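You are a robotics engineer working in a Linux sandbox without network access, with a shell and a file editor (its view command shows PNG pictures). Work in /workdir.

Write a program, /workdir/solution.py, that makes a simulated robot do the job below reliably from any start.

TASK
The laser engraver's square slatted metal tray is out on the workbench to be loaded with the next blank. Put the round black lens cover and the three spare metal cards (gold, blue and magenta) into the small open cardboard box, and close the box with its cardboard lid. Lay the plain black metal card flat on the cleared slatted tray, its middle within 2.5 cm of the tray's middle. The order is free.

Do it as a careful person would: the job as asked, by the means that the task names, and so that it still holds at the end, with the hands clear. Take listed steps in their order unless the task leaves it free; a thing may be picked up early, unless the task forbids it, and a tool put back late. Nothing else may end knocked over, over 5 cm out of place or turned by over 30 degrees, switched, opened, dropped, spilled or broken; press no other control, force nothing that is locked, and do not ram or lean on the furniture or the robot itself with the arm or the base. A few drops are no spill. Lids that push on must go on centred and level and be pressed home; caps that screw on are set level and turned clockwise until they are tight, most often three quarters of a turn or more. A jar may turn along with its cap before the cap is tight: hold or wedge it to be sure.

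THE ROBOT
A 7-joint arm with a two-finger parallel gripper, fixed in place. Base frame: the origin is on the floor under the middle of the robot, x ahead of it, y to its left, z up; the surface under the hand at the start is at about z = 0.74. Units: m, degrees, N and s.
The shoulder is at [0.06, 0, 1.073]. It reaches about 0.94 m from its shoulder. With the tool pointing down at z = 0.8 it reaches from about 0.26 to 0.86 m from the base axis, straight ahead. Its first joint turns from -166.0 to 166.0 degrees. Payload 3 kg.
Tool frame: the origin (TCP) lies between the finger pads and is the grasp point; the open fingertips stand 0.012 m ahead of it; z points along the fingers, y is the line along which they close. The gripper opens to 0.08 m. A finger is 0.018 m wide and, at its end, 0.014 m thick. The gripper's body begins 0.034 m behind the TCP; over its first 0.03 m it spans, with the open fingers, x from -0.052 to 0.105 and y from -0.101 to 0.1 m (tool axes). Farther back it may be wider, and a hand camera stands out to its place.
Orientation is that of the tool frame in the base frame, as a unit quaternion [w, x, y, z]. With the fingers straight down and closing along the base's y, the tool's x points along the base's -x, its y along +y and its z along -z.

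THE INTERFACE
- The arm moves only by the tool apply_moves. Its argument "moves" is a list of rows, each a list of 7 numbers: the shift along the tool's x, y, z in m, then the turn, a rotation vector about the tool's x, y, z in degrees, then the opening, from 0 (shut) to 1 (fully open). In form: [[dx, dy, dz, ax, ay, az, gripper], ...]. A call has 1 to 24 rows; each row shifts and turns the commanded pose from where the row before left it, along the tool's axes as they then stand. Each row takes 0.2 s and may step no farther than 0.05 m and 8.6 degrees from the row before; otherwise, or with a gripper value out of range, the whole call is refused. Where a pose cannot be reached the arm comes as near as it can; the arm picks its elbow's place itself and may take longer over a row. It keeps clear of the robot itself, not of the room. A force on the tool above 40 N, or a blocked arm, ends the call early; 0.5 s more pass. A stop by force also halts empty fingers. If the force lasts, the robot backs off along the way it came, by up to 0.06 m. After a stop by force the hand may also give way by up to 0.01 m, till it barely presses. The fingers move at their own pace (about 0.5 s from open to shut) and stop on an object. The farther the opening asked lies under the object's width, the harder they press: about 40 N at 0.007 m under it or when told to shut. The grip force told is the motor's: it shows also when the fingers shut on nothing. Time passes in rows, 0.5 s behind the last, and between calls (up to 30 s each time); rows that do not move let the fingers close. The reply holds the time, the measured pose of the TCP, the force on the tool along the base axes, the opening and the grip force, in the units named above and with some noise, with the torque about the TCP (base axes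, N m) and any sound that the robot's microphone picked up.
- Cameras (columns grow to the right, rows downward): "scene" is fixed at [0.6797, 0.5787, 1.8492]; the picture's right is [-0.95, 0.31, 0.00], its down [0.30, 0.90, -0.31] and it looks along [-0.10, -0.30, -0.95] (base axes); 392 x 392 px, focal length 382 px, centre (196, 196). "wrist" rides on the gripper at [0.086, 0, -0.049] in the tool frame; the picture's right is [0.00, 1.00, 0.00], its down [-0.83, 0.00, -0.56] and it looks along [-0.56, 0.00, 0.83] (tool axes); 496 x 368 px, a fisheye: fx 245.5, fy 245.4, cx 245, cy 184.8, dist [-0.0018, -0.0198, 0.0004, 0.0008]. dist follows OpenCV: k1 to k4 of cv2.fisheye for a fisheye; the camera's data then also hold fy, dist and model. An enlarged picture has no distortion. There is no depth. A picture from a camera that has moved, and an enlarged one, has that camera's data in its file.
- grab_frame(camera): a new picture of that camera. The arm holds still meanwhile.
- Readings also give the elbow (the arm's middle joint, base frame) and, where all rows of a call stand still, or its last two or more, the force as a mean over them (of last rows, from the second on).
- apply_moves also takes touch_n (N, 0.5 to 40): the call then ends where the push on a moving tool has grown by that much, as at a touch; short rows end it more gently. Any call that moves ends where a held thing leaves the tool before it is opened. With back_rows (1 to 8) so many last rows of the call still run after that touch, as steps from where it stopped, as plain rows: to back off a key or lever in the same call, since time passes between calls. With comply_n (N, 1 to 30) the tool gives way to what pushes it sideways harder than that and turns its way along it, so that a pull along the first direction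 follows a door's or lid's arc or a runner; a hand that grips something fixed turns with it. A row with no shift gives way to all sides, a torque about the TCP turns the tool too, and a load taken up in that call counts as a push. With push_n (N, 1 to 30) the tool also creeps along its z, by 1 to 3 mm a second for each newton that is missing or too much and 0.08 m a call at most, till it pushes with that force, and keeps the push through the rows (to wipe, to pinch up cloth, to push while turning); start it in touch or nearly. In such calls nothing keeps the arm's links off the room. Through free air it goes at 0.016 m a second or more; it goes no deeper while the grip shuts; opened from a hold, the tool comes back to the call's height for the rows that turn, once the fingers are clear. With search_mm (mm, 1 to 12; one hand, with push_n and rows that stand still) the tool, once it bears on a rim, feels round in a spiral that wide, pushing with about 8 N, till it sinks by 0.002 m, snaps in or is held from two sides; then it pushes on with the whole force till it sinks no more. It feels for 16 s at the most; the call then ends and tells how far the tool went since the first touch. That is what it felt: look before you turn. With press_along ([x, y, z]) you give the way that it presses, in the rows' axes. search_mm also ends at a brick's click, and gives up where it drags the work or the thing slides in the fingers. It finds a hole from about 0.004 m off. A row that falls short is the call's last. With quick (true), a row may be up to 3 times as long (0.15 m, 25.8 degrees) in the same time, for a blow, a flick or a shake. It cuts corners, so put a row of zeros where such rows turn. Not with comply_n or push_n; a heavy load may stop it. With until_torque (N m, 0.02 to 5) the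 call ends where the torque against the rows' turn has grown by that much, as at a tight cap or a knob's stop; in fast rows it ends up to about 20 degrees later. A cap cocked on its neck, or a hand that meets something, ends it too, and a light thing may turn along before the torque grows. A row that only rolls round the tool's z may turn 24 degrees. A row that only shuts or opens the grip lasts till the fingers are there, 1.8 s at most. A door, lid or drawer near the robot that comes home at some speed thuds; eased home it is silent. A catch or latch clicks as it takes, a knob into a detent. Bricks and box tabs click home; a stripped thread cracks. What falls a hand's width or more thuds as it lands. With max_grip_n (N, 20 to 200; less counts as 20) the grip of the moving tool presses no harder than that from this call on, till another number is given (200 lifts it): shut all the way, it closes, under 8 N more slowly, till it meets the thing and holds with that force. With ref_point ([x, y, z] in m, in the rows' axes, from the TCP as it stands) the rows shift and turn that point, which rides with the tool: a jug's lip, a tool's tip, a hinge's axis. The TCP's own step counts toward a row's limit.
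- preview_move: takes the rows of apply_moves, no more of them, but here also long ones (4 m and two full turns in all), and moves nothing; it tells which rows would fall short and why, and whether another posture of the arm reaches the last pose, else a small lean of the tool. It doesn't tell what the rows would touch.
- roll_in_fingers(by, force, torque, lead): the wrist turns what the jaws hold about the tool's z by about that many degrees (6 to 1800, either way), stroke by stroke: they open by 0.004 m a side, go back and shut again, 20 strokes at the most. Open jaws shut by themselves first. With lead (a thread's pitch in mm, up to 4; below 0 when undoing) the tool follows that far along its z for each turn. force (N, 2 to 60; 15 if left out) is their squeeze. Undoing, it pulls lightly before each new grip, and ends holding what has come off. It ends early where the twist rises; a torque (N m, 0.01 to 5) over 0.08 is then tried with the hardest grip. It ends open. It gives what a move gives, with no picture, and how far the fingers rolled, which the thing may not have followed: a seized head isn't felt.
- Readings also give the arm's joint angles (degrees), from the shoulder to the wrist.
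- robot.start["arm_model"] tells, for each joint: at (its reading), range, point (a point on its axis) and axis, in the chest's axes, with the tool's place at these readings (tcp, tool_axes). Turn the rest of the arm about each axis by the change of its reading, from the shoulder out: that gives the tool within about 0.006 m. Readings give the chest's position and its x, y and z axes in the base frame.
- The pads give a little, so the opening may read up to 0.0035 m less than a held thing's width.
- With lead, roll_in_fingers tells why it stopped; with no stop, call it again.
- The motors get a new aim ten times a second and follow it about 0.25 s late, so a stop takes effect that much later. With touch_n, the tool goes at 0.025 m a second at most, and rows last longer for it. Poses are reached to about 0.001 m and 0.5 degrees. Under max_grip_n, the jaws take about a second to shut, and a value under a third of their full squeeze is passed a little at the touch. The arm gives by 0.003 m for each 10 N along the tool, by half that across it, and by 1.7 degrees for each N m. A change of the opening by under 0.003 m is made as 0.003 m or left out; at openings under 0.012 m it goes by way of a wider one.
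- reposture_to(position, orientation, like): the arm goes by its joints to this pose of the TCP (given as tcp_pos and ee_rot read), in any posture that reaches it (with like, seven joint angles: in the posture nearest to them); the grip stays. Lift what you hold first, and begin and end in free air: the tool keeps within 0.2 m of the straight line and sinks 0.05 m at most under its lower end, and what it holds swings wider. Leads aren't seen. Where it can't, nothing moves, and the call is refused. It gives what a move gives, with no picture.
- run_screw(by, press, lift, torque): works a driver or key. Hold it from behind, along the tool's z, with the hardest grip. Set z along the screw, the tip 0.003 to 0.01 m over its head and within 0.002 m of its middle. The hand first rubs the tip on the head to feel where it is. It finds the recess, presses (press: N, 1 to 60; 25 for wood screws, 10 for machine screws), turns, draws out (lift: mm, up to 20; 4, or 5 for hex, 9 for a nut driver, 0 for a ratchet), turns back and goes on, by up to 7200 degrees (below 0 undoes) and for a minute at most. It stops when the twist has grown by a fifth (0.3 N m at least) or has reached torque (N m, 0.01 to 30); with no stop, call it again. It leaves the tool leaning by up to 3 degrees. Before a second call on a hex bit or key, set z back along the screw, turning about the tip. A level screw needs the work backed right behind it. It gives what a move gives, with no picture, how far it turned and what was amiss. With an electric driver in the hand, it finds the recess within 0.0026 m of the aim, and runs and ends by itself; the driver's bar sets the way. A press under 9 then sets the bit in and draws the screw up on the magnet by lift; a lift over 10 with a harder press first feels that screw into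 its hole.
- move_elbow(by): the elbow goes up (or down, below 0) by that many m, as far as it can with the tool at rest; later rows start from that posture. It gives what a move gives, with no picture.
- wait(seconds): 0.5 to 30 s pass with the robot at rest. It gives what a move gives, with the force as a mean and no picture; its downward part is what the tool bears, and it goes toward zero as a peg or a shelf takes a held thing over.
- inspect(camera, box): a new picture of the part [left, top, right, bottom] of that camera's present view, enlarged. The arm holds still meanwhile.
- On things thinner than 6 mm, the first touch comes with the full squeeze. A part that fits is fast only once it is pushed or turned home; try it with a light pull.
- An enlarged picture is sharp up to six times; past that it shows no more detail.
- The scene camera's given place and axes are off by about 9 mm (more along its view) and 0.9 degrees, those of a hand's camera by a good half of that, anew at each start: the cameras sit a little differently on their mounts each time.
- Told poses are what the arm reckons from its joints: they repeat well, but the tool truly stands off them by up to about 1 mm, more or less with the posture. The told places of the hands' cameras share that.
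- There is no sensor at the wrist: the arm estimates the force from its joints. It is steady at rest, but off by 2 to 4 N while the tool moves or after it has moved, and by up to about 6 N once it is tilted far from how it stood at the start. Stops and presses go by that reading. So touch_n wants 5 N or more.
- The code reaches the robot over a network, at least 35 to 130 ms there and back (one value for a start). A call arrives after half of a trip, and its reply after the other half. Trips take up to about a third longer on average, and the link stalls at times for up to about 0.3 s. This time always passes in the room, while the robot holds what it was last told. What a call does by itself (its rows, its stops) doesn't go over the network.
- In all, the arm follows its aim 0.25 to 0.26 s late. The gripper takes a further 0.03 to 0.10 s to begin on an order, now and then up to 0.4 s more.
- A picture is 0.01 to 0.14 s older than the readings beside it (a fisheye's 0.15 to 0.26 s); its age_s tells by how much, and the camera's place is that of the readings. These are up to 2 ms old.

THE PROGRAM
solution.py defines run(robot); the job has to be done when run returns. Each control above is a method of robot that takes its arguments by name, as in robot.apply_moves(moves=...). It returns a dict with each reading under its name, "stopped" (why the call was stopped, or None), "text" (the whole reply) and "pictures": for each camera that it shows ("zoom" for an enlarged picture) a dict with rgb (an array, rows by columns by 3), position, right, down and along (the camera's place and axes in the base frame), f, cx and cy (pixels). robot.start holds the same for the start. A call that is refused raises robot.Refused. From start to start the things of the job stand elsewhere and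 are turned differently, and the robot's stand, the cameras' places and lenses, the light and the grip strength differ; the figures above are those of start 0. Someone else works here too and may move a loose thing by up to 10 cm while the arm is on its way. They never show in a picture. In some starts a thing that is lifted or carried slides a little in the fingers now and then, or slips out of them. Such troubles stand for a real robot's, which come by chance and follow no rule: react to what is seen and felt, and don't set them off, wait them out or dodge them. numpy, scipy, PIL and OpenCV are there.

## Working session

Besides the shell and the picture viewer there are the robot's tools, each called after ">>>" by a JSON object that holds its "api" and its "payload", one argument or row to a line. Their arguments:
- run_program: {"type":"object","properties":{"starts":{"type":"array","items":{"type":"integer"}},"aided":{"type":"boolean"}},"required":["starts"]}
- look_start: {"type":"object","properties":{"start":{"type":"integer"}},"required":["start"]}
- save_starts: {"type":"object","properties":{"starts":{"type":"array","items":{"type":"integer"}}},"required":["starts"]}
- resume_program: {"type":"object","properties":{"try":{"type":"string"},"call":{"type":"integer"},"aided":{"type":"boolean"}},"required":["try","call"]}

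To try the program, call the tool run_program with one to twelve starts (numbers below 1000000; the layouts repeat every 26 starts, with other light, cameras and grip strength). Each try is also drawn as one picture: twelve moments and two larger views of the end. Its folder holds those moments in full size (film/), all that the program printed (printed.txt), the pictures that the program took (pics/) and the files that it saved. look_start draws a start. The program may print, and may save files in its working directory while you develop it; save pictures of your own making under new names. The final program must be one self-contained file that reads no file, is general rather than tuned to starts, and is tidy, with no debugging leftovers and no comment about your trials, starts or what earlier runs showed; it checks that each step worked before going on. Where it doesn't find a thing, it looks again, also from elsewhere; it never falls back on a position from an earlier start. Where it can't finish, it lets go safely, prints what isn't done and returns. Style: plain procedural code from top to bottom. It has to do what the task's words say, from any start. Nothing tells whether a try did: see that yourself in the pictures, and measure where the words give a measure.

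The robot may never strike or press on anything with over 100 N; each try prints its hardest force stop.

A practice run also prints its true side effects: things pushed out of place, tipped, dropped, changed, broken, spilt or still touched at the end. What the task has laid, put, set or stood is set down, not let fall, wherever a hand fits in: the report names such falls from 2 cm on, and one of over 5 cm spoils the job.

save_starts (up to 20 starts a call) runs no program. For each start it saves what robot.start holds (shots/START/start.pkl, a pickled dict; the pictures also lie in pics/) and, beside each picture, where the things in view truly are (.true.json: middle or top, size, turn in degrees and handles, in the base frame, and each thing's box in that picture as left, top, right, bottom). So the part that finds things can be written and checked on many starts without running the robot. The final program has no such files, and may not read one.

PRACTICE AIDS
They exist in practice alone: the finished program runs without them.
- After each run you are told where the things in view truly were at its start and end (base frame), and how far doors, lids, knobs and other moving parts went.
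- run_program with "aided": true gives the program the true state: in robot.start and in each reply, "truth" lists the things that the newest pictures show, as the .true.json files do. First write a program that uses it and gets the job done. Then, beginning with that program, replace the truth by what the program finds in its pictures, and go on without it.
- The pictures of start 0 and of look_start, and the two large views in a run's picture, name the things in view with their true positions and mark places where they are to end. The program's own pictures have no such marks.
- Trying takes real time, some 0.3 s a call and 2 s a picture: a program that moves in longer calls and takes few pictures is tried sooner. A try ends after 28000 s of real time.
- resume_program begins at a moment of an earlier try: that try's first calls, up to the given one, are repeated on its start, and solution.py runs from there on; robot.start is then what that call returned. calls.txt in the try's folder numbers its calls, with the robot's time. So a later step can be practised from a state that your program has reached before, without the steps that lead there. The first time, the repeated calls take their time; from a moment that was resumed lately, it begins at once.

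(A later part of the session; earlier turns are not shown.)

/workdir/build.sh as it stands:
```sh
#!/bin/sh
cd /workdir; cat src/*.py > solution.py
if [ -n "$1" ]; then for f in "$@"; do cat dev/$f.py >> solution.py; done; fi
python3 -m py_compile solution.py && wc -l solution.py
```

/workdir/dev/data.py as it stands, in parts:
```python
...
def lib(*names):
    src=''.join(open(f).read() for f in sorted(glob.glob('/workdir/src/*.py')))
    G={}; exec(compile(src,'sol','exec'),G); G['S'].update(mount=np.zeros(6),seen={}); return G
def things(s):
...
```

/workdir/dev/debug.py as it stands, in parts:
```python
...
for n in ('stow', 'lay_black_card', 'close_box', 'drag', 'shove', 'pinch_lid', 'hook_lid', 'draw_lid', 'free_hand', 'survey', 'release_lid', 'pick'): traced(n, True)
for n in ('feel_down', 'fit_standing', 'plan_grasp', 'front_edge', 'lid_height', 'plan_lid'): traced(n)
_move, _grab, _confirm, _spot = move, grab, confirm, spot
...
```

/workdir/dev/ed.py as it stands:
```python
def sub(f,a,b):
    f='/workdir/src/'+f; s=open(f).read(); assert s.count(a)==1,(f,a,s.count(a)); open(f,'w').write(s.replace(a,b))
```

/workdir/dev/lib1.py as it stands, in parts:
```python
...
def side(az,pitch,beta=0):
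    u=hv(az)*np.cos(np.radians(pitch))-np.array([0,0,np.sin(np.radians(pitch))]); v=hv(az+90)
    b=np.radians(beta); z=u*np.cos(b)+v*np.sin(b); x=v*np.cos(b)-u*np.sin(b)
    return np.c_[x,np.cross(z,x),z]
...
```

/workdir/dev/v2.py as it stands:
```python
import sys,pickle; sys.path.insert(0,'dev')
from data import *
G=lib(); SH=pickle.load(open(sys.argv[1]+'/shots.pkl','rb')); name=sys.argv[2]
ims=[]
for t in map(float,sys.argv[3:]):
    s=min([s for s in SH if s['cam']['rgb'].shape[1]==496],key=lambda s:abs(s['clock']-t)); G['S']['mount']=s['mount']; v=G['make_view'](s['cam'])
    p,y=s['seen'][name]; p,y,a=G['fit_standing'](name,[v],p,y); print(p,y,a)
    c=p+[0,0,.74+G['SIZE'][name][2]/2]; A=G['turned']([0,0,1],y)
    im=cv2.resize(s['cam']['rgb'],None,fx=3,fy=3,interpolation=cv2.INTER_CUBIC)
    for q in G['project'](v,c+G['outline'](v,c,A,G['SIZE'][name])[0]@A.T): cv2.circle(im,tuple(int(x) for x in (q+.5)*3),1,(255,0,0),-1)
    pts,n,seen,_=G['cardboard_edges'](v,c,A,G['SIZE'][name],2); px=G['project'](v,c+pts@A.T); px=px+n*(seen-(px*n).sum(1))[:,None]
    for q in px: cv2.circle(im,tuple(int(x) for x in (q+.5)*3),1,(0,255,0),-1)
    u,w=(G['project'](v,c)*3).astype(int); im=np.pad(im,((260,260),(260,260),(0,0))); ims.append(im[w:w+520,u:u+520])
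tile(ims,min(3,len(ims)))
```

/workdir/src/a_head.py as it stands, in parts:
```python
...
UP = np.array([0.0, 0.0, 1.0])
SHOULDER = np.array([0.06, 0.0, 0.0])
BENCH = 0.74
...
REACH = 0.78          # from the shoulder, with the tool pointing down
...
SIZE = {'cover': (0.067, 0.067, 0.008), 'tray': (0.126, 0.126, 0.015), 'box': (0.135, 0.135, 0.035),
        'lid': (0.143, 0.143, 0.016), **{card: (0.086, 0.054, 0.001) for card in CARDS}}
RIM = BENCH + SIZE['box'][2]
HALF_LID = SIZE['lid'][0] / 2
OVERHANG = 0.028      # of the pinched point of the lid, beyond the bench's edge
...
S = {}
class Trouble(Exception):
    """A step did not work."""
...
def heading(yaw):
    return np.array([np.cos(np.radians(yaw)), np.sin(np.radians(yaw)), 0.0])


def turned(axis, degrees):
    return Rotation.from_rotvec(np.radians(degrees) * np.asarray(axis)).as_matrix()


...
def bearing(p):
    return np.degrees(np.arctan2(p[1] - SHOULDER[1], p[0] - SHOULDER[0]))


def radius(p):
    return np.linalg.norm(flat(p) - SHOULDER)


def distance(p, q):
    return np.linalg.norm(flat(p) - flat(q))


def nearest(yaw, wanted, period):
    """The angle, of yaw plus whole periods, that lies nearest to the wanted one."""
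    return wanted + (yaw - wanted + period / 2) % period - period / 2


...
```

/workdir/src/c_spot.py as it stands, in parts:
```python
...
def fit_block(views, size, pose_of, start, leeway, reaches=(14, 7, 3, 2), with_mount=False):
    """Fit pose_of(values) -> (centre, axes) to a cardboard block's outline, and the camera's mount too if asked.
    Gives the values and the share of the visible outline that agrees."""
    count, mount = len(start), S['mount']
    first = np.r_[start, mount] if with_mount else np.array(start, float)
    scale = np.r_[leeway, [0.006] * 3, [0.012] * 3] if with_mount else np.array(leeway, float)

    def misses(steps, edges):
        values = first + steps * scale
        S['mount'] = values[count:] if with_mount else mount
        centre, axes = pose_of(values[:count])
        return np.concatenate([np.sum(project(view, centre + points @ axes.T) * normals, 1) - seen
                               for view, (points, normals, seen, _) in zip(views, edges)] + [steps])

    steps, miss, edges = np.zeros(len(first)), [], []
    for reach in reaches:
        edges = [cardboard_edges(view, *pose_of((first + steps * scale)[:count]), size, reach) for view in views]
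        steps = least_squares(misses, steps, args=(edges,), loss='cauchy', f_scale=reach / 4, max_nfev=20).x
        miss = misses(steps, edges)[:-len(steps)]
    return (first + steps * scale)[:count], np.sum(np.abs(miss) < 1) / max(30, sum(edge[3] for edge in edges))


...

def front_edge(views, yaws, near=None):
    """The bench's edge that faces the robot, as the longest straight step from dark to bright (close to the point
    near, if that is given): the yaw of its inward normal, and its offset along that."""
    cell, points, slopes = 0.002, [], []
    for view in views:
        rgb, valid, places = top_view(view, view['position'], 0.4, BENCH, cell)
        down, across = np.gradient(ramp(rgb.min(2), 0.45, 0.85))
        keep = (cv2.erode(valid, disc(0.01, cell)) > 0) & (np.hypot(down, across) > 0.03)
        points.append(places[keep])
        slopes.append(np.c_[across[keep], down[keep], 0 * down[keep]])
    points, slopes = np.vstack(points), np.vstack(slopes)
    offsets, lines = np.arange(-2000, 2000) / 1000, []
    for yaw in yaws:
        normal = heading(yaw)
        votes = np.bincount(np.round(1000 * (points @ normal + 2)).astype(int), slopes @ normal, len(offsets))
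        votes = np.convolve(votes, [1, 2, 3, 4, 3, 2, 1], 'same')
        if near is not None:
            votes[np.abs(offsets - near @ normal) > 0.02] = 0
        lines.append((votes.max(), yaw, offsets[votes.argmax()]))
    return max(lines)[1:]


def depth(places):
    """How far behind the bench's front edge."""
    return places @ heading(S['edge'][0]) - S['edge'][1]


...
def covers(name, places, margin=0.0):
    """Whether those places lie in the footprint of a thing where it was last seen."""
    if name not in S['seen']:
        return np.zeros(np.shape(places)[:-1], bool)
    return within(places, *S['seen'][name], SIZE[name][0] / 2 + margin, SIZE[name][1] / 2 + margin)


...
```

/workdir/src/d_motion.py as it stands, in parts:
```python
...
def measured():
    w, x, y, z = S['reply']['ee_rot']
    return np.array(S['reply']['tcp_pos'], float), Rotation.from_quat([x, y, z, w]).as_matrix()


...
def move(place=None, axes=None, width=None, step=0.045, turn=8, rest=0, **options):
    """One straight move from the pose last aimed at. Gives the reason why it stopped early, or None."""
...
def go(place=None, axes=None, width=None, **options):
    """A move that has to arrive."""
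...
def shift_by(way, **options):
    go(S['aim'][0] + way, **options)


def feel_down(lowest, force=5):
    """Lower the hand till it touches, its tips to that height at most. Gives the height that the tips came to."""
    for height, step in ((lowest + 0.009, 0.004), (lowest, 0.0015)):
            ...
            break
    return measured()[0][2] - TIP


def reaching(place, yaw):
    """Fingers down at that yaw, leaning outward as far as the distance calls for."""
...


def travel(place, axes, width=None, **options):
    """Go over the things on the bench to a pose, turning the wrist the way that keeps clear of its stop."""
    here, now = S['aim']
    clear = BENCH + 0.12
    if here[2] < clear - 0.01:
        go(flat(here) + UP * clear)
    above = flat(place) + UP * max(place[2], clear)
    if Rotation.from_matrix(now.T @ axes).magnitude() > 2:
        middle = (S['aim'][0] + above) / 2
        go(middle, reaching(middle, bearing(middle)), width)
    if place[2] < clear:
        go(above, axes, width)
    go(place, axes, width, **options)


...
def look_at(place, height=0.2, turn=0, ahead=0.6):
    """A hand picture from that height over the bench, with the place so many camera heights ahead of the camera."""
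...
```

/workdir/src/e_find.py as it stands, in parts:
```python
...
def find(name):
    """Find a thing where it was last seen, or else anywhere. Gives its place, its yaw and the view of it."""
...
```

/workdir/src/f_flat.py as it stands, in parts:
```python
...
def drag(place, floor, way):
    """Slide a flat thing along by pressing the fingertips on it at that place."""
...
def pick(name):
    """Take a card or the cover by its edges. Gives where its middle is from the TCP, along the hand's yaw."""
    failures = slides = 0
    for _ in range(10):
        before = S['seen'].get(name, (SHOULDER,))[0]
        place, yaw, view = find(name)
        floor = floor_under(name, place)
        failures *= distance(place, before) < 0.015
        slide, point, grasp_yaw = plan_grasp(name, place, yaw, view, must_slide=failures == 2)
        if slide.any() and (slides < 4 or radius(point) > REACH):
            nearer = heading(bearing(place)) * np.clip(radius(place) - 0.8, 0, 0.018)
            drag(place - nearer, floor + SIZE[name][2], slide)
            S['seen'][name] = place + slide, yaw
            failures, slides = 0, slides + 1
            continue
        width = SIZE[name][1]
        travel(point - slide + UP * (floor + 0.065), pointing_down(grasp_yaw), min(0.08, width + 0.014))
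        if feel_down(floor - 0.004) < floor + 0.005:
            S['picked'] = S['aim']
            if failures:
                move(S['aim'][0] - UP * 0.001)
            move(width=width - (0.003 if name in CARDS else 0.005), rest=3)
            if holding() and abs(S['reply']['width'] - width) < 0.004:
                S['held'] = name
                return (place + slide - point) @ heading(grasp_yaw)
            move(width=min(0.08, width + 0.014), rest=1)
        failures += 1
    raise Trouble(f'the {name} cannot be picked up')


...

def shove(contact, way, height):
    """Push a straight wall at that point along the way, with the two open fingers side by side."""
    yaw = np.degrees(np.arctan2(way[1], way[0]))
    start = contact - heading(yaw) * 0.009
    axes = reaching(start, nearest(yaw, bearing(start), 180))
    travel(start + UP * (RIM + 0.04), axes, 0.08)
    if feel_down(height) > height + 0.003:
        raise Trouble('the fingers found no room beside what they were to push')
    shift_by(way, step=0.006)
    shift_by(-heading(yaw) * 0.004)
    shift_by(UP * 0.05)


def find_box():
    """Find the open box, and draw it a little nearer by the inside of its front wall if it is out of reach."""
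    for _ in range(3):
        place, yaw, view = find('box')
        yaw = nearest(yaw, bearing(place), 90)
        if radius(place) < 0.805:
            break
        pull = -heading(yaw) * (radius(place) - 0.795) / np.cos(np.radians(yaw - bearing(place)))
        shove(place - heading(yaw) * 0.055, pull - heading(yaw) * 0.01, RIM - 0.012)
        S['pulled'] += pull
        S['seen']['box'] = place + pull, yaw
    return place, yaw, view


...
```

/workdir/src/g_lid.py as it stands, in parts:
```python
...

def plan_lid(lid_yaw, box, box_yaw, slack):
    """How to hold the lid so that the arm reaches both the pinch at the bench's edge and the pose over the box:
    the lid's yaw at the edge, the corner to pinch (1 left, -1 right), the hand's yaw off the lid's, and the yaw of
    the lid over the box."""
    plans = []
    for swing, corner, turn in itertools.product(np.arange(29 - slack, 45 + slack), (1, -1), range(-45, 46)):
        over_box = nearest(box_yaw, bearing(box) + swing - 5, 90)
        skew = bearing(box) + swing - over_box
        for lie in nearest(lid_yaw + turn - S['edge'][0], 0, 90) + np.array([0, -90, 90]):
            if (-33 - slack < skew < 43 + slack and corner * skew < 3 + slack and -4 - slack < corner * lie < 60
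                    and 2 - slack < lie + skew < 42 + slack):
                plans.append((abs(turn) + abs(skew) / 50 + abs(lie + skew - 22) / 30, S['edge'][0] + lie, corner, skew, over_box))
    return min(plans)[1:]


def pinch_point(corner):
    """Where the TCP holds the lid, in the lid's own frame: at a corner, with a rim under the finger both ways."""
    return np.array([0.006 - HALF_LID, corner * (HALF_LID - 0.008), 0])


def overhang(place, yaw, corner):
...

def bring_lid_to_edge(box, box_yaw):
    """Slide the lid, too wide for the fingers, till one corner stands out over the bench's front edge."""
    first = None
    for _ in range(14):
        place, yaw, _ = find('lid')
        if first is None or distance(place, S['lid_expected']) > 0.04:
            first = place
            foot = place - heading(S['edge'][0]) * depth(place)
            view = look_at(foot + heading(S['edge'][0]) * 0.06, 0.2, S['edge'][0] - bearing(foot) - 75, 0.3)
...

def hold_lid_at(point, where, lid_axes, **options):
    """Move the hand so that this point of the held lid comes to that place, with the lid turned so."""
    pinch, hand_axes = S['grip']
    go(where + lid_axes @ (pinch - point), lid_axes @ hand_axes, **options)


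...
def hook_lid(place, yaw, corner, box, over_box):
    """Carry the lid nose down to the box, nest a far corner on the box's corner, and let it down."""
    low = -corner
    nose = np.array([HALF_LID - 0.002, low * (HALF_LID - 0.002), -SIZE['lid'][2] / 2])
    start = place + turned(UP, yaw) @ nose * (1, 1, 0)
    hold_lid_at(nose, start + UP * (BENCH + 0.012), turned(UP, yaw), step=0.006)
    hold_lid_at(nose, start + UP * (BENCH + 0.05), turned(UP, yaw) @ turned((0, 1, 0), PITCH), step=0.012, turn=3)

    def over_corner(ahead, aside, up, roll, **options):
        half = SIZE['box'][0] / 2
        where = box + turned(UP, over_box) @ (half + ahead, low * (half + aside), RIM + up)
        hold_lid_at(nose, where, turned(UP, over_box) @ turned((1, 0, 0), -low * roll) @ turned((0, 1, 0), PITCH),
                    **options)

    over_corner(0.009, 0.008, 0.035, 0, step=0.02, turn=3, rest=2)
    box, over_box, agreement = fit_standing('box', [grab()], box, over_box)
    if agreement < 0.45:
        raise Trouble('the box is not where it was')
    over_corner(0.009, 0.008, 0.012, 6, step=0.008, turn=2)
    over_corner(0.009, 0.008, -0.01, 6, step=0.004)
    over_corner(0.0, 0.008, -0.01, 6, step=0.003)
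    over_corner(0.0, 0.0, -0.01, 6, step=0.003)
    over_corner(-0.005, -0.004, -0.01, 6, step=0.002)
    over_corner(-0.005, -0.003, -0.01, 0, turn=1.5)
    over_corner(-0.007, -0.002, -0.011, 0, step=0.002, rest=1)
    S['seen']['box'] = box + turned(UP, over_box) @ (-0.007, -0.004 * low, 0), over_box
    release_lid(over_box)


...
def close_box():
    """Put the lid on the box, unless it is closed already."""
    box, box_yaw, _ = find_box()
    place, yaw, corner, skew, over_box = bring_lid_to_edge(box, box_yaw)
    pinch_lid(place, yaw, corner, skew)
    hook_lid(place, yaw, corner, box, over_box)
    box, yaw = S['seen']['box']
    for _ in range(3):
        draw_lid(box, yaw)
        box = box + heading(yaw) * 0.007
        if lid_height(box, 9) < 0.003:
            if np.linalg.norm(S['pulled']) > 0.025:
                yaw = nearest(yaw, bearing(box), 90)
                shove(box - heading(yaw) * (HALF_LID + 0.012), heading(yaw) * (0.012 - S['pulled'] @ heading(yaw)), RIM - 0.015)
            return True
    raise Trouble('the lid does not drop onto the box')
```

View /tmp/a.png

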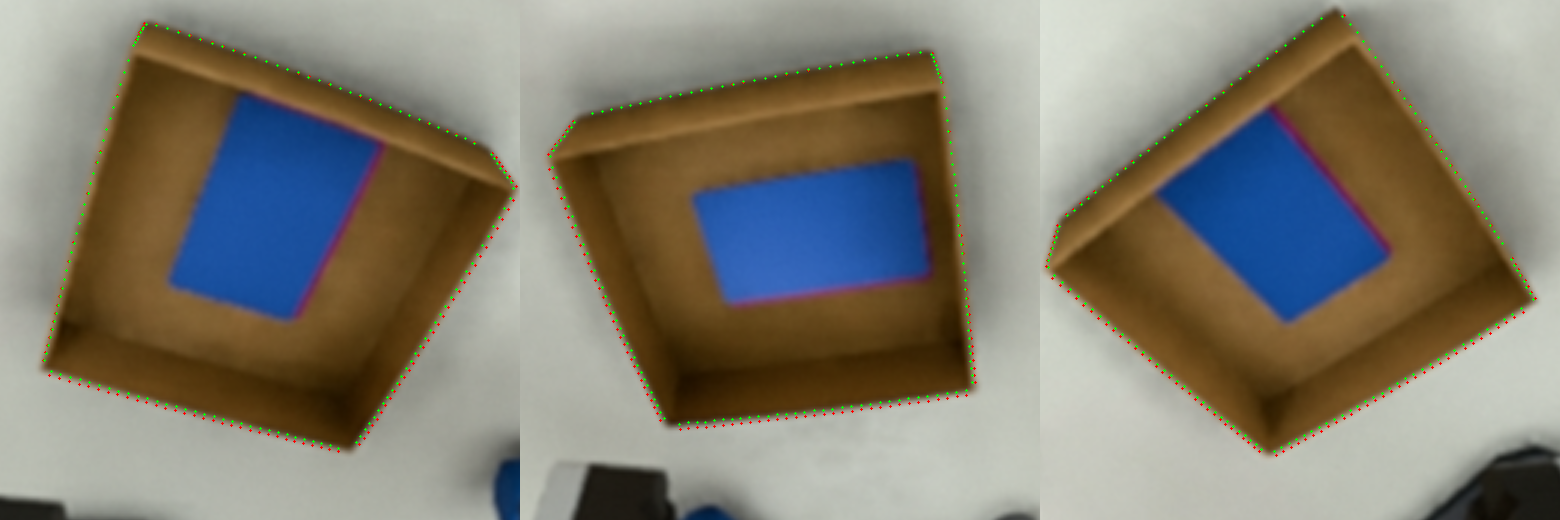

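```bash
cd /workdir && python3 - <<'E'
import sys; sys.path.insert(0,'dev')
from ed import sub
sub('c_spot.py','''    Gives the values and the share of the visible outline that agrees."""
    count, mount = len(start), S['mount']
    first = np.r_[start, mount] if with_mount else np.array(start, float)
    scale = np.r_[leeway, [0.006] * 3, [0.012] * 3] if with_mount else np.array(leeway, float)
''','''    Gives the values and the share of the visible outline that agrees. Blur may move all edges in a little."""
    count, mount = len(start), S['mount']
    first = np.r_[start, 0.3, mount if with_mount else []]
    scale = np.r_[leeway, 0.15, ([0.006] * 3 + [0.012] * 3) * with_mount]
''')
sub('c_spot.py',"S['mount'] = values[count:] if with_mount else mount","S['mount'] = values[count + 1:] if with_mount else mount")
sub('c_spot.py',"* normals, 1) - seen\n","* normals, 1) - seen - values[count]\n")
sub('d_motion.py','''    here, now = S['aim']
    clear''','''    here, now = S['aim'] = measured()
    clear''')
sub('d_motion.py','''        go(above, axes, width)
    go(place''','''        go(above, axes, width, rest=1)
        S['aim'] = measured()
    go(place''')
sub('f_flat.py','''def shove(contact, way, height):
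    """Push a straight wall at that point along the way, with the two open fingers side by side."""
    yaw = np.degrees(np.arctan2(way[1], way[0]))
    start = contact - heading(yaw) * 0.009
    axes = reaching(start, nearest(yaw, bearing(start), 180))
    travel(start + UP * (RIM + 0.04), axes, 0.08)
    if feel_down(height) > height + 0.003:
        raise Trouble('the fingers found no room beside what they were to push')
    shift_by(way, step=0.006)
    shift_by(-heading(yaw) * 0.004)
    shift_by(UP * 0.05)
''','''def shove(wall, yaw, height, end, turn=0):
    """Push the middle of a straight wall along that yaw to its end place, with the two open fingers side by side,
    and steer it round by that turn on the way."""
    start = wall - heading(yaw) * 0.017
    axes = reaching(start, nearest(yaw, bearing(start) - turn / 2, 180))
    travel(start + UP * (RIM + 0.04), axes, 0.08)
    if feel_down(height) > height + 0.003:
        raise Trouble('the fingers found no room beside what they were to push')
    shift_by(heading(yaw) * 0.008, step=0.004)
    go(end - heading(yaw + turn) * 0.009 + UP * S['aim'][0][2], turned(UP, turn) @ axes, step=0.006, turn=2)
    shift_by(-heading(yaw + turn) * 0.004)
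    shift_by(UP * 0.05)
''')
sub('f_flat.py',"        shove(place - heading(yaw) * 0.055, pull - heading(yaw) * 0.01, RIM - 0.012)",
"""        wall = place - heading(yaw) * (SIZE['box'][0] / 2 - 0.002)
        shove(wall, yaw + 180, RIM - 0.012, wall + pull)""")
s=open('src/g_lid.py').read()
a=s.index('def plan_lid'); b=s.index('def pinch_point')
s=s[:a]+'''def plan_lid(lid_yaw, box, box_yaw, slack):
    """How to hold the lid so that the arm reaches both the pinch at the bench's edge and the pose over the box:
    the lid's yaw at the edge, the corner to pinch (1 left, -1 right), the hand's yaw off the lid's, and the yaw of
    the lid over the box."""
    plans = []
    for swing, corner, turn in itertools.product(range(30 - slack, 45 + slack), (1, -1), range(-45, 46)):
        over_box = nearest(box_yaw, bearing(box) + swing - 5, 90)
        skew = bearing(box) + swing - over_box
        for lie in nearest(lid_yaw + turn - S['edge'][0], 0, 90) + np.array([0, -90, 90]):
            if (-28 - slack < skew < 45 + slack and corner * skew < 3 + slack and -4 - slack < corner * lie < 55 + slack
                    and 4 - slack < lie + skew < 40 + slack):
                cost = abs(turn) + abs(skew) / 50 + abs(lie + skew - 22) / 30 + abs(swing - 35) / 40
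                plans.append((cost, S['edge'][0] + lie, corner, skew, over_box))
    return min(plans)[1:]


'''+s[b:]
a=s.index('def bring_lid_to_edge'); b=s.index('def hold_lid_at')
s=s[:a]+'''def plan_push(place, yaw, wanted, corner, home):
    """The push on one side of the lid that brings it nearest to the wanted yaw and overhang, and keeps it between its
    home and the tray: how much is then still amiss, the push's yaw, the lid's end place, and its turn."""
    to_tray = heading(S['edge'][0] + 90) * np.sign((S['seen']['tray'][0] - home) @ heading(S['edge'][0] + 90))
    askew = wanted - nearest(yaw, wanted, 90)
    pushes = [(np.inf, None, None, None)]
    for way in yaw + np.arange(0, 360, 90):
        fingers = place - heading(way) * (HALF_LID + 0.017) + np.outer((-0.047, 0.047), heading(way + 90))
        if radius(fingers.mean(0)) > REACH or any(covers(other, fingers, 0.016).any() for other in ('box', 'tray')):
            continue
        for length in np.arange(0.002, 0.2, 0.001):
            turn = np.clip(askew, -380 * length, 380 * length)
            end = place + heading(way + turn / 2) * length
            missing, aside = OVERHANG - overhang(end, wanted, corner), (end - home) @ to_tray
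            if missing < -0.001 or aside < -0.02 or covers('box', end, 0.08) or covers('tray', end, 0.09):
                break
            pushes.append((abs(missing) + 2 * max(0, -aside, aside - 0.07) + 0.004 * abs(askew - turn), way, end, turn))
    return min(pushes, key=lambda push: push[0])


def bring_lid_to_edge(box, box_yaw):
    """Slide the lid, too wide for the fingers, till one corner stands out over the bench's front edge."""
    home = end = SHOULDER
    for _ in range(12):
        place, yaw, _ = find('lid')
        if distance(place, end) > 0.04:
            home, foot = place, place - heading(S['edge'][0]) * depth(place)
            view = look_at(foot + heading(S['edge'][0]) * 0.06, 0.2, S['edge'][0] - bearing(foot) - 75, 0.3)
            S['edge'] = front_edge([view], S['edge'][0] + np.arange(-1.5, 1.6, 0.25), foot)
        wanted, corner, skew, over_box = plan_lid(yaw, box, box_yaw, 4)
        if abs(nearest(yaw, wanted, 90) - wanted) < 0.5 and abs(overhang(place, wanted, corner) - OVERHANG) < 0.004:
            return place, wanted, corner, skew, over_box
        wanted, corner, _, _ = plan_lid(yaw, box, box_yaw, 0)
        amiss, way, end, turn = plan_push(place, yaw, wanted, corner, home)
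        missing = OVERHANG - overhang(place, wanted, corner)
        if amiss > abs(missing) + 0.004 * abs(nearest(yaw, wanted, 90) - wanted) - 0.003:
            end, turn = place - heading(S['edge'][0]) * (min(missing - 0.02, 0.08) if missing > 0.05 else -0.04), 0
            drag(place, BENCH + SIZE['lid'][2], end - place)
        else:
            shove(place - heading(way) * HALF_LID, way, BENCH + 0.005, end - heading(way + turn) * HALF_LID, turn)
        S['seen']['lid'] = end, yaw + turn
    raise Trouble('the lid cannot be brought to the edge')


'''+s[b:]
open('src/g_lid.py','w').write(s)
sub('g_lid.py',"""                shove(box - heading(yaw) * (HALF_LID + 0.012), heading(yaw) * (0.012 - S['pulled'] @ heading(yaw)), RIM - 0.015)""",
"""                wall = box - heading(yaw) * HALF_LID
                shove(wall - heading(yaw) * 0.006, yaw, RIM - 0.015, wall - S['pulled'])""")
sub('g_lid.py',"""    over_corner(0.009, 0.008, 0.035, 0, step=0.02, turn=3, rest=2)
""","""    over_corner(0.009, 0.008, 0.035, 0, step=0.02, turn=3, rest=2)
    S['aim'] = measured()
""")
sub('f_flat.py',"min(0.08, width + 0.014))\n        if","min(0.08, width + 0.012))\n        if")
sub('f_flat.py',"move(width=min(0.08, width + 0.014), rest=1)","move(width=min(0.08, width + 0.012), rest=1)")
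sub('f_flat.py',"""            if failures:
                move(S['aim'][0] - UP * 0.001)
""","""            if failures:
                move(S['aim'][0] - UP * 0.0005)
""")
E
sed -i "s/'lid_height', 'plan_lid'/'lid_height', 'plan_lid', 'plan_push'/" dev/debug.py
python3 dev/v2.py runs/022_start14 box 153.3 157.8 163; python3 dev/t1.py 2>&1 | cut -c1-200 | tail -14
cat > dev/t8.py <<'E'
from data import *
G=lib(); S=G['S']; h=G['heading']
for s in range(26):
    T,ta=things(s); S['edge']=(ta,T['cover'][0]@h(ta)-.13); S['seen']=dict(T); S['seen']['tray']=(T['cover'][0],ta)
    box,by=T['box']; by=G['nearest'](by,G['bearing'](box),90)
    if G['radius'](box)>.805: box=box-h(by)*(G['radius'](box)-.795)/np.cos(np.radians(by-G['bearing'](box)))
    S['seen']['box']=(box,by)
    out=[]
    G['find']=lambda n:(*S['seen'][n],None); G['look_at']=lambda *a:None; G['front_edge']=lambda *a:S['edge']
    G['drag']=lambda p,f,w:out.append('D%.0f'%(w@h(ta)*1000))
    G['shove']=lambda w,y,z,e,t:out.append('S%.0f/%.0f/%.0f'%(G['nearest'](y-ta,180,360),np.linalg.norm(e-w)*1000,t))
    try:
        p,w,c,sk,ob=G['bring_lid_to_edge'](box,by)
        print(s,'lie %.0f c %d skew %.0f tau %.0f swing %.0f'%(w-ta,c,sk,w-ta+sk,ob+sk-G['bearing'](box)),'Y %.0f->%.0f X %.0f'%((T['lid'][0]-T['cover'][0])@h(ta+90)*1000+530,(p-T['cover'][0])@h(ta+90)*1000+530,G['depth'](p)*1000),*out)
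    except Exception as e: print(s,repr(e),*out)
E
python3 dev/t8.py
```

```text
[0.6312989  0.55341718 0.        ] 24.16669772387743 1.0
[0.63132068 0.5531267  0.        ] 24.140206071661776 1.0
[0.63171746 0.554104   0.        ] 24.158090567319054 1.0
109 mount [ 5.1  4.2 10.7] [ 1.2 -0.3  1.6] lid 0.82 1.00 0.98 [ 1.1 -0.6 -1.3] box 0.77 1.00 [ 2.  0. -1.] [ 1.  -0.7 -1.5] wrong 0.94 0.73 plain 1.000 0.000 0.8s
104 mount [  4.8   2.2 -11.6] [-0.2 -1.1  1.1] lid 0.93 0.99 1.00 [ 0.9 -0.8 -1.6] box 0.70 1.00 [6. 0. 0.] [ 4.3 -0.2 -1.4] wrong 0.71 0.95 plain 1.000 0.000 0.8s
105 mount [-0.7  1.9 -3.5] [-0.3  0.1 -0.5] lid 0.96 1.00 0.99 [1.1 0.2 1.1] box 0.76 1.00 [4. 4. 1.] [1.1 0.5 0.8] wrong 0.70 0.74 plain 1.000 0.000 0.8s
106 mount [-1.5 -6.3  6.3] [ 0.3 -0.   0.2] lid 0.80 1.00 0.99 [ 0.8 -0.3 -0.6] box 0.73 1.00 [2. 0. 0.] [ 0.6 -1.  -0.2] wrong 0.70 0.70 plain 1.000 0.000 0.8s
111 mount [-6.5  0.2  3.5] [1.  0.6 0.1] lid 0.84 1.00 0.87 [ 1.   0.3 -0.3] box 0.79 0.99 [2. 0. 1.] [-1.5  2.4  0.2] wrong 0.72 0.95 plain 1.000 0.000 0.8s
117 mount [ -1.   -3.6 -12.2] [-0.4  0.2  0.9] lid 0.93 0.97 1.00 [-1.1  1.4  0.4] box 0.79 1.00 [2. 4. 1.] [-1.4 -0.2  0.3] wrong 0.70 0.72 plain 1.000 0.000 0.8s
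119 mount [-3.9 10.4 -0.7] [ 0.1  0.6 -0.2] lid 0.95 1.00 0.95 [-0.2  0.5  0.8] box 0.79 1.00 [4. 4. 0.] [1.  1.4 0.2] wrong 0.70 0.74 plain 1.000 0.000 0.8s
120 mount [ 1.9  2.2 11.8] [-0.7 -0.1 -0.6] lid 0.91 1.00 0.98 [0.3 0.7 0.2] box 0.71 1.00 [-6.  2.  0.] [4.1 5.3 0.5] wrong 0.75 0.53 plain 1.000 0.000 0.8s
122 mount [ 0.8 -1.9  8.4] [-0.2 -0.2  0.6] lid 0.80 1.00 1.00 [ 1.2 -1.  -0.9] box 0.74 1.00 [2. 2. 0.] [ 0.4 -0.9 -1.2] wrong 0.73 0.71 plain 1.000 0.000 0.8s
124 mount [ 2.8  5.4 -3. ] [1.4 0.6 0.7] lid 0.95 1.00 0.88 [ 0.2 -0.8 -1.6] box 0.75 1.00 [4. 2. 0.] [-0.3 -1.5 -0.8] wrong 0.89 0.72 plain 1.000 0.000 0.8s
125 mount [-1.4  3.2  0.7] [ 0.3 -0.4  0.6] lid 0.95 1.00 0.99 [ 1.2 -0.7 -0.9] box 0.79 1.00 [ 4.  0. -1.] [-0.5 -2.2 -0.8] wrong 0.86 0.72 plain 1.000 0.000 0.8s
129 mount [-4.5  5.7 -8.1] [ 1.  -0.2  0.5] lid 0.96 1.00 0.88 [ 0.9 -0.  -0.5] box 0.73 1.00 [ 0.  2. -1.] [ 0.8  2.9 -0.4] wrong 0.87 0.69 plain 1.000 0.000 0.8s
0 lie 3 c -1 skew 19 tau 22 swing 27 Y 165->230 X 34 S206/84/-23 S93/89/0 S183/81/0
1 lie -29 c -1 skew 33 tau 4 swing 35 Y 167->237 X 62 D-80 S151/145/0
2 lie -27 c -1 skew 29 tau 2 swing 35 Y 106->134 X 59 S153/61/0
3 lie 0 c -1 skew 8 tau 8 swing 35 Y 104->104 X 38 D-80 S180/136/0
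4 lie -33 c -1 skew 44 tau 11 swing 35 Y 100->145 X 61 D-80 S147/82/0
5 lie 15 c 1 skew -7 tau 8 swing 48 Y 138->187 X 52 S174/48/16 S10/14/5 S105/49/0
6 lie -28 c -1 skew 46 tau 18 swing 35 Y 145->191 X 60 S152/97/0
7 lie 32 c 1 skew -23 tau 9 swing 48 Y 104->120 X 62 S22/29/10 D-80 S212/23/-0 S122/83/0 S212/104/0
8 lie -11 c -1 skew 23 tau 12 swing 35 Y 170->202 X 49 S169/167/0
9 lie 24 c 1 skew -0 tau 24 swing 29 Y 90->130 X 58 S114/76/0 S204/73/0
10 lie 31 c 1 skew -23 tau 8 swing 48 Y 84->120 X 61 S114/79/7 S211/136/0 S121/42/0
11 lie 0 c -1 skew 22 tau 22 swing 26 Y 133->133 X 38 S180/141/0
12 lie -1 c -1 skew 27 tau 26 swing 26 Y 257->259 X 39 S179/94/0
13 lie 20 c 1 skew -11 tau 9 swing 48 Y 114->105 X 56 S179/64/21
14 lie 55 c 1 skew -32 tau 23 swing 38 Y 71->115 X 62 S86/82/-28 S238/84/-3 S145/121/0 S235/32/0
15 lie -17 c -1 skew 26 tau 9 swing 35 Y 93->151 X 57 S163/199/0
16 lie 28 c 1 skew -19 tau 9 swing 48 Y 130->185 X 59 S0/82/28 D-80 D-80 S208/39/0 S118/80/0 S208/34/0
17 lie 3 c -1 skew 19 tau 22 swing 31 Y 93->91 X 35 S184/39/-1
18 lie 30 c 1 skew -22 tau 8 swing 48 Y 80->83 X 61 S97/78/23 S210/131/0
19 lie -4 c -1 skew 14 tau 10 swing 35 Y 104->114 X 42 D-80 S176/148/0
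20 lie 3 c -1 skew 29 tau 32 swing 26 Y 138->205 X 34 S95/70/-2 D-80 S183/55/0
21 lie 46 c 1 skew -2 tau 44 swing 34 Y 124->176 X 63 S152/90/-16
22 ValueError('min() iterable argument is empty')
23 lie -3 c -1 skew 38 tau 35 swing 26 Y 145->149 X 41 D-80 S177/85/0
24 lie 58 c 1 skew -32 tau 26 swing 48 Y 97->165 X 61 S148/130/0
25 lie -11 c -1 skew 33 tau 22 swing 34 Y 87->96 X 48 S169/43/0
```

```bash
cd /workdir && python3 - <<'E'
import sys; sys.path.insert(0,'dev')
from ed import sub
sub('g_lid.py',"range(30 - slack, 45 + slack), (1, -1)","range(28, 46), (1, -1)")
sub('g_lid.py',"""            if (-28 - slack < skew < 45 + slack and corner * skew < 3 + slack and -4 - slack < corner * lie < 55 + slack
                    and 4 - slack < lie + skew < 40 + slack):""","""            if (-30 < skew < 46 and corner * skew < 3 and -2 - slack < corner * lie < 55 + slack
                    and 4 - slack < lie + skew < 40 + slack):""")
sub('g_lid.py',"""            if missing < -0.001 or aside < -0.02 or covers('box', end, 0.08) or covers('tray', end, 0.09):
                break
""","""            rim = end + HALF_LID * np.array(list(itertools.product((-1, 0, 1), (-1, 0, 1), [0]))) @ turned(UP, way + turn).T
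            if (missing < -0.001 or aside < -0.02 or depth(end) > max(depth(place) + 0.01, 0.11)
                    or any(covers(other, rim, 0.008).any() for other in ('box', 'tray'))):
                break
""")
E
python3 dev/t8.py; ./build.sh debug
```

```text
0 Trouble('the lid cannot be brought to the edge') S206/90/-25 D-57 D40 D-40 D40 D-40 D40 D-40 D40 D-40 D40 D-40
1 lie -29 c -1 skew 33 tau 4 swing 35 Y 167->237 X 62 D-80 S151/145/0
2 lie -27 c -1 skew 29 tau 2 swing 35 Y 106->134 X 59 S153/61/0
3 lie 0 c -1 skew 8 tau 8 swing 35 Y 104->104 X 38 D-80 S180/136/0
4 lie -33 c -1 skew 44 tau 11 swing 35 Y 100->145 X 61 D-80 S147/82/0
5 lie 11 c 1 skew -10 tau 0 swing 45 Y 138->136 X 51 S174/49/17
6 lie -28 c -1 skew 45 tau 17 swing 34 Y 145->191 X 60 S152/97/0
7 lie 31 c 1 skew -26 tau 5 swing 45 Y 104->119 X 61 S22/11/4 S26/12/4 D-80 S210/18/1 S121/81/0 S211/106/0
8 lie -11 c -1 skew 23 tau 12 swing 35 Y 170->202 X 49 S169/167/0
9 lie 24 c 1 skew -0 tau 24 swing 29 Y 90->130 X 58 S114/76/0 S204/73/0
10 lie 30 c 1 skew -26 tau 4 swing 45 Y 84->117 X 61 S114/78/6 S210/139/0 S120/38/0
11 lie 0 c -1 skew 24 tau 24 swing 28 Y 133->133 X 38 S180/141/0
12 lie -1 c -1 skew 29 tau 28 swing 28 Y 257->259 X 39 S179/94/0
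13 lie 19 c 1 skew -14 tau 5 swing 45 Y 114->105 X 55 S179/64/20
14 lie 55 c 1 skew -30 tau 25 swing 40 Y 71->104 X 62 S86/50/-17 S249/53/-14 D-80 S145/58/0
15 lie -17 c -1 skew 26 tau 9 swing 35 Y 93->151 X 57 S163/199/0
16 Trouble('the lid cannot be brought to the edge') S0/11/4 S4/11/4 S8/11/4 S11/11/4 S15/11/4 S19/11/4 S23/11/4 D-80 D-80 S207/36/0 S117/78/0 S207/35/0
17 lie 1 c -1 skew 21 tau 22 swing 33 Y 93->91 X 36 S184/37/-3
18 lie 29 c 1 skew -25 tau 4 swing 45 Y 80->85 X 60 S97/78/22 S209/131/0
19 lie -4 c -1 skew 14 tau 10 swing 35 Y 104->114 X 42 D-80 S176/148/0
20 lie 1 c -1 skew 31 tau 32 swing 28 Y 138->207 X 36 S95/70/-4 D-80 S181/54/0
21 lie 48 c 1 skew -4 tau 44 swing 32 Y 124->174 X 63 S152/89/-14
22 lie 58 c 1 skew -29 tau 29 swing 45 Y 116->164 X 61 S148/89/0
23 lie -3 c -1 skew 40 tau 37 swing 28 Y 145->149 X 41 D-80 S177/85/0
24 lie -32 c -1 skew 45 tau 13 swing 35 Y 97->165 X 61 S148/130/0
25 lie -11 c -1 skew 33 tau 22 swing 34 Y 87->96 X 48 S169/43/0
987 solution.py
```

```bash
cd /workdir && python3 - <<'E'
s=open('src/g_lid.py').read()
a=s.index('def plan_push'); b=s.index('def hold_lid_at')
s=s[:a]+'''def plan_push(place, yaw, wanted, corner, home, to_tray):
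    """The push on one side of the lid that brings it nearest to the wanted yaw and overhang, and keeps it between its
    home and the tray: the push's yaw, the lid's end place and its turn. None where no push helps."""
    askew = wanted - nearest(yaw, wanted, 90)
    square = HALF_LID * np.array(list(itertools.product((-1, 0, 1), (-1, 0, 1), [0])))

    def amiss(end, turn):
        aside = (end - home) @ to_tray
        return (abs(OVERHANG - overhang(end, wanted, corner)) + 3 * max(0, -aside, aside - 0.07)
                + 0.004 * abs(askew - turn))

    best, push = amiss(place, 0) - 0.002, None
    for way in yaw + np.arange(0, 360, 90):
        fingers = place - heading(way) * (HALF_LID + 0.017) + np.outer((-0.047, 0.047), heading(way + 90))
        if radius(fingers.mean(0)) > REACH or any(covers(other, fingers, 0.016).any() for other in ('box', 'tray')):
            continue
        for length in np.arange(0.002, 0.2, 0.001):
            turn = np.clip(askew, -380 * length, 380 * length)
            end = place + heading(way + turn / 2) * length
            if (overhang(end, wanted, corner) > max(OVERHANG + 0.001, overhang(place, wanted, corner))
                    or any(covers(other, end + square @ turned(UP, yaw + turn).T, 0.008).any() for other in ('box', 'tray'))):
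                break
            if amiss(end, turn) < best and depth(end) < max(0.14, depth(place) - 0.05):
                best, push = amiss(end, turn), (way, end, turn)
    return push


def bring_lid_to_edge(box, box_yaw):
    """Slide the lid, too wide for the fingers, till one corner stands out over the bench's front edge."""
    home = end = SHOULDER
    for _ in range(12):
        place, yaw, _ = find('lid')
        if distance(place, end) > 0.04:
            home, foot = place, place - heading(S['edge'][0]) * depth(place)
            view = look_at(foot + heading(S['edge'][0]) * 0.06, 0.2, S['edge'][0] - bearing(foot) - 75, 0.3)
            S['edge'] = front_edge([view], S['edge'][0] + np.arange(-1.5, 1.6, 0.25), foot)
        wanted, corner, skew, over_box = plan_lid(yaw, box, box_yaw, 3)
        if abs(nearest(yaw, wanted, 90) - wanted) < 0.5 and abs(overhang(place, wanted, corner) - OVERHANG) < 0.004:
            return place, wanted, corner, skew, over_box
        wanted, corner, _, _ = plan_lid(yaw, box, box_yaw, 0)
        to_tray = heading(S['edge'][0] + 90) * np.sign((S['seen']['tray'][0] - home) @ heading(S['edge'][0] + 90))
        push = plan_push(place, yaw, wanted, corner, home, to_tray)
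        if push:
            way, end, turn = push
            shove(place - heading(way) * HALF_LID, way, BENCH + 0.005, end - heading(way + turn) * HALF_LID, turn)
        else:
            end, turn = home + heading(S['edge'][0]) * (0.11 - depth(home)) + to_tray * 0.025, 0
            drag(place, BENCH + SIZE['lid'][2], end - place)
        S['seen']['lid'] = end, yaw + turn
    raise Trouble('the lid cannot be brought to the edge')


'''+s[b:]
open('src/g_lid.py','w').write(s)
E
python3 dev/t8.py; ./build.sh debug
```

```text
0 lie 1 c -1 skew 21 tau 22 swing 29 Y 165->127 X 37 S206/167/-25
1 lie -29 c -1 skew 33 tau 4 swing 35 Y 167->219 X 60 D-159 S151/57/0
2 lie -27 c -1 skew 29 tau 2 swing 35 Y 106->134 X 59 S153/61/0
3 lie 0 c -1 skew 8 tau 8 swing 35 Y 104->129 X 37 D-144 S180/73/0
4 lie -33 c -1 skew 44 tau 11 swing 35 Y 100->157 X 61 D-100 S147/58/0
5 lie 15 c 1 skew -10 tau 4 swing 45 Y 138->175 X 51 S174/49/17 S11/11/4 S105/38/0
6 lie -28 c -1 skew 45 tau 17 swing 34 Y 145->191 X 60 S152/97/0
7 lie 31 c 1 skew -26 tau 5 swing 45 Y 104->105 X 61 D-160 S202/56/9
8 lie -11 c -1 skew 23 tau 12 swing 35 Y 170->202 X 49 S169/167/0
9 lie 24 c 1 skew -0 tau 24 swing 29 Y 90->130 X 58 S114/76/0 S204/73/0
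10 lie 30 c 1 skew -26 tau 4 swing 45 Y 84->84 X 61 D-125 S204/56/6
11 lie 0 c -1 skew 24 tau 24 swing 28 Y 133->133 X 38 S180/141/0
12 lie -1 c -1 skew 29 tau 28 swing 28 Y 257->259 X 39 S179/94/0
13 lie 19 c 1 skew -14 tau 5 swing 45 Y 114->105 X 55 S179/64/20
14 lie 54 c 1 skew -30 tau 24 swing 40 Y 71->115 X 62 D-93 S176/55/-19 S67/38/-13 S234/28/0
15 lie -17 c -1 skew 26 tau 9 swing 35 Y 93->151 X 57 S163/199/0
16 lie 27 c 1 skew -22 tau 5 swing 45 Y 130->143 X 59 D-140 S180/57/20 S290/19/6 S116/14/1
17 lie 1 c -1 skew 21 tau 22 swing 33 Y 93->91 X 36 S184/37/-3
18 lie 29 c 1 skew -25 tau 4 swing 45 Y 80->35 X 60 S187/147/22
19 lie -4 c -1 skew 14 tau 10 swing 35 Y 104->133 X 42 D-159 S176/68/0
20 lie 1 c -1 skew 31 tau 32 swing 28 Y 138->159 X 36 D-64 S185/74/-4
21 lie 48 c 1 skew -5 tau 43 swing 31 Y 124->174 X 63 S152/89/-14
22 lie -32 c -1 skew 46 tau 14 swing 30 Y 116->164 X 61 S148/89/0
23 lie -3 c -1 skew 40 tau 37 swing 28 Y 145->173 X 41 D-96 S177/69/0
24 lie -32 c -1 skew 45 tau 13 swing 35 Y 97->165 X 61 S148/130/0
25 lie -11 c -1 skew 33 tau 22 swing 34 Y 87->96 X 48 S169/43/0
993 solution.py
```

```bash
cd /workdir && python3 - <<'E'
import sys; sys.path.insert(0,'dev')
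from ed import sub
sub('g_lid.py',"""overhang(place, wanted, corner))
                    or any""","""overhang(place, wanted, corner))
                    or (end - home) @ to_tray < min(-0.008, (place - home) @ to_tray)
                    or any""")
E
python3 dev/t8.py | grep "^0 \|^18 \|^5 \|^14 \|^13 \|Trou\|Err"; ./build.sh debug
```

```text
0 lie 1 c -1 skew 21 tau 22 swing 29 Y 165->172 X 36 D-86 S206/82/-25
5 lie 15 c 1 skew -10 tau 4 swing 45 Y 138->175 X 51 S174/49/17 S11/11/4 S105/38/0
13 lie 18 c 1 skew -14 tau 4 swing 45 Y 114->132 X 54 S179/56/19 S108/27/0
14 lie 54 c 1 skew -30 tau 24 swing 40 Y 71->115 X 62 D-93 S176/55/-19 S67/38/-13 S234/28/0
18 lie 27 c 1 skew -25 tau 2 swing 45 Y 80->89 X 59 D-87 S187/59/20
994 solution.py
```

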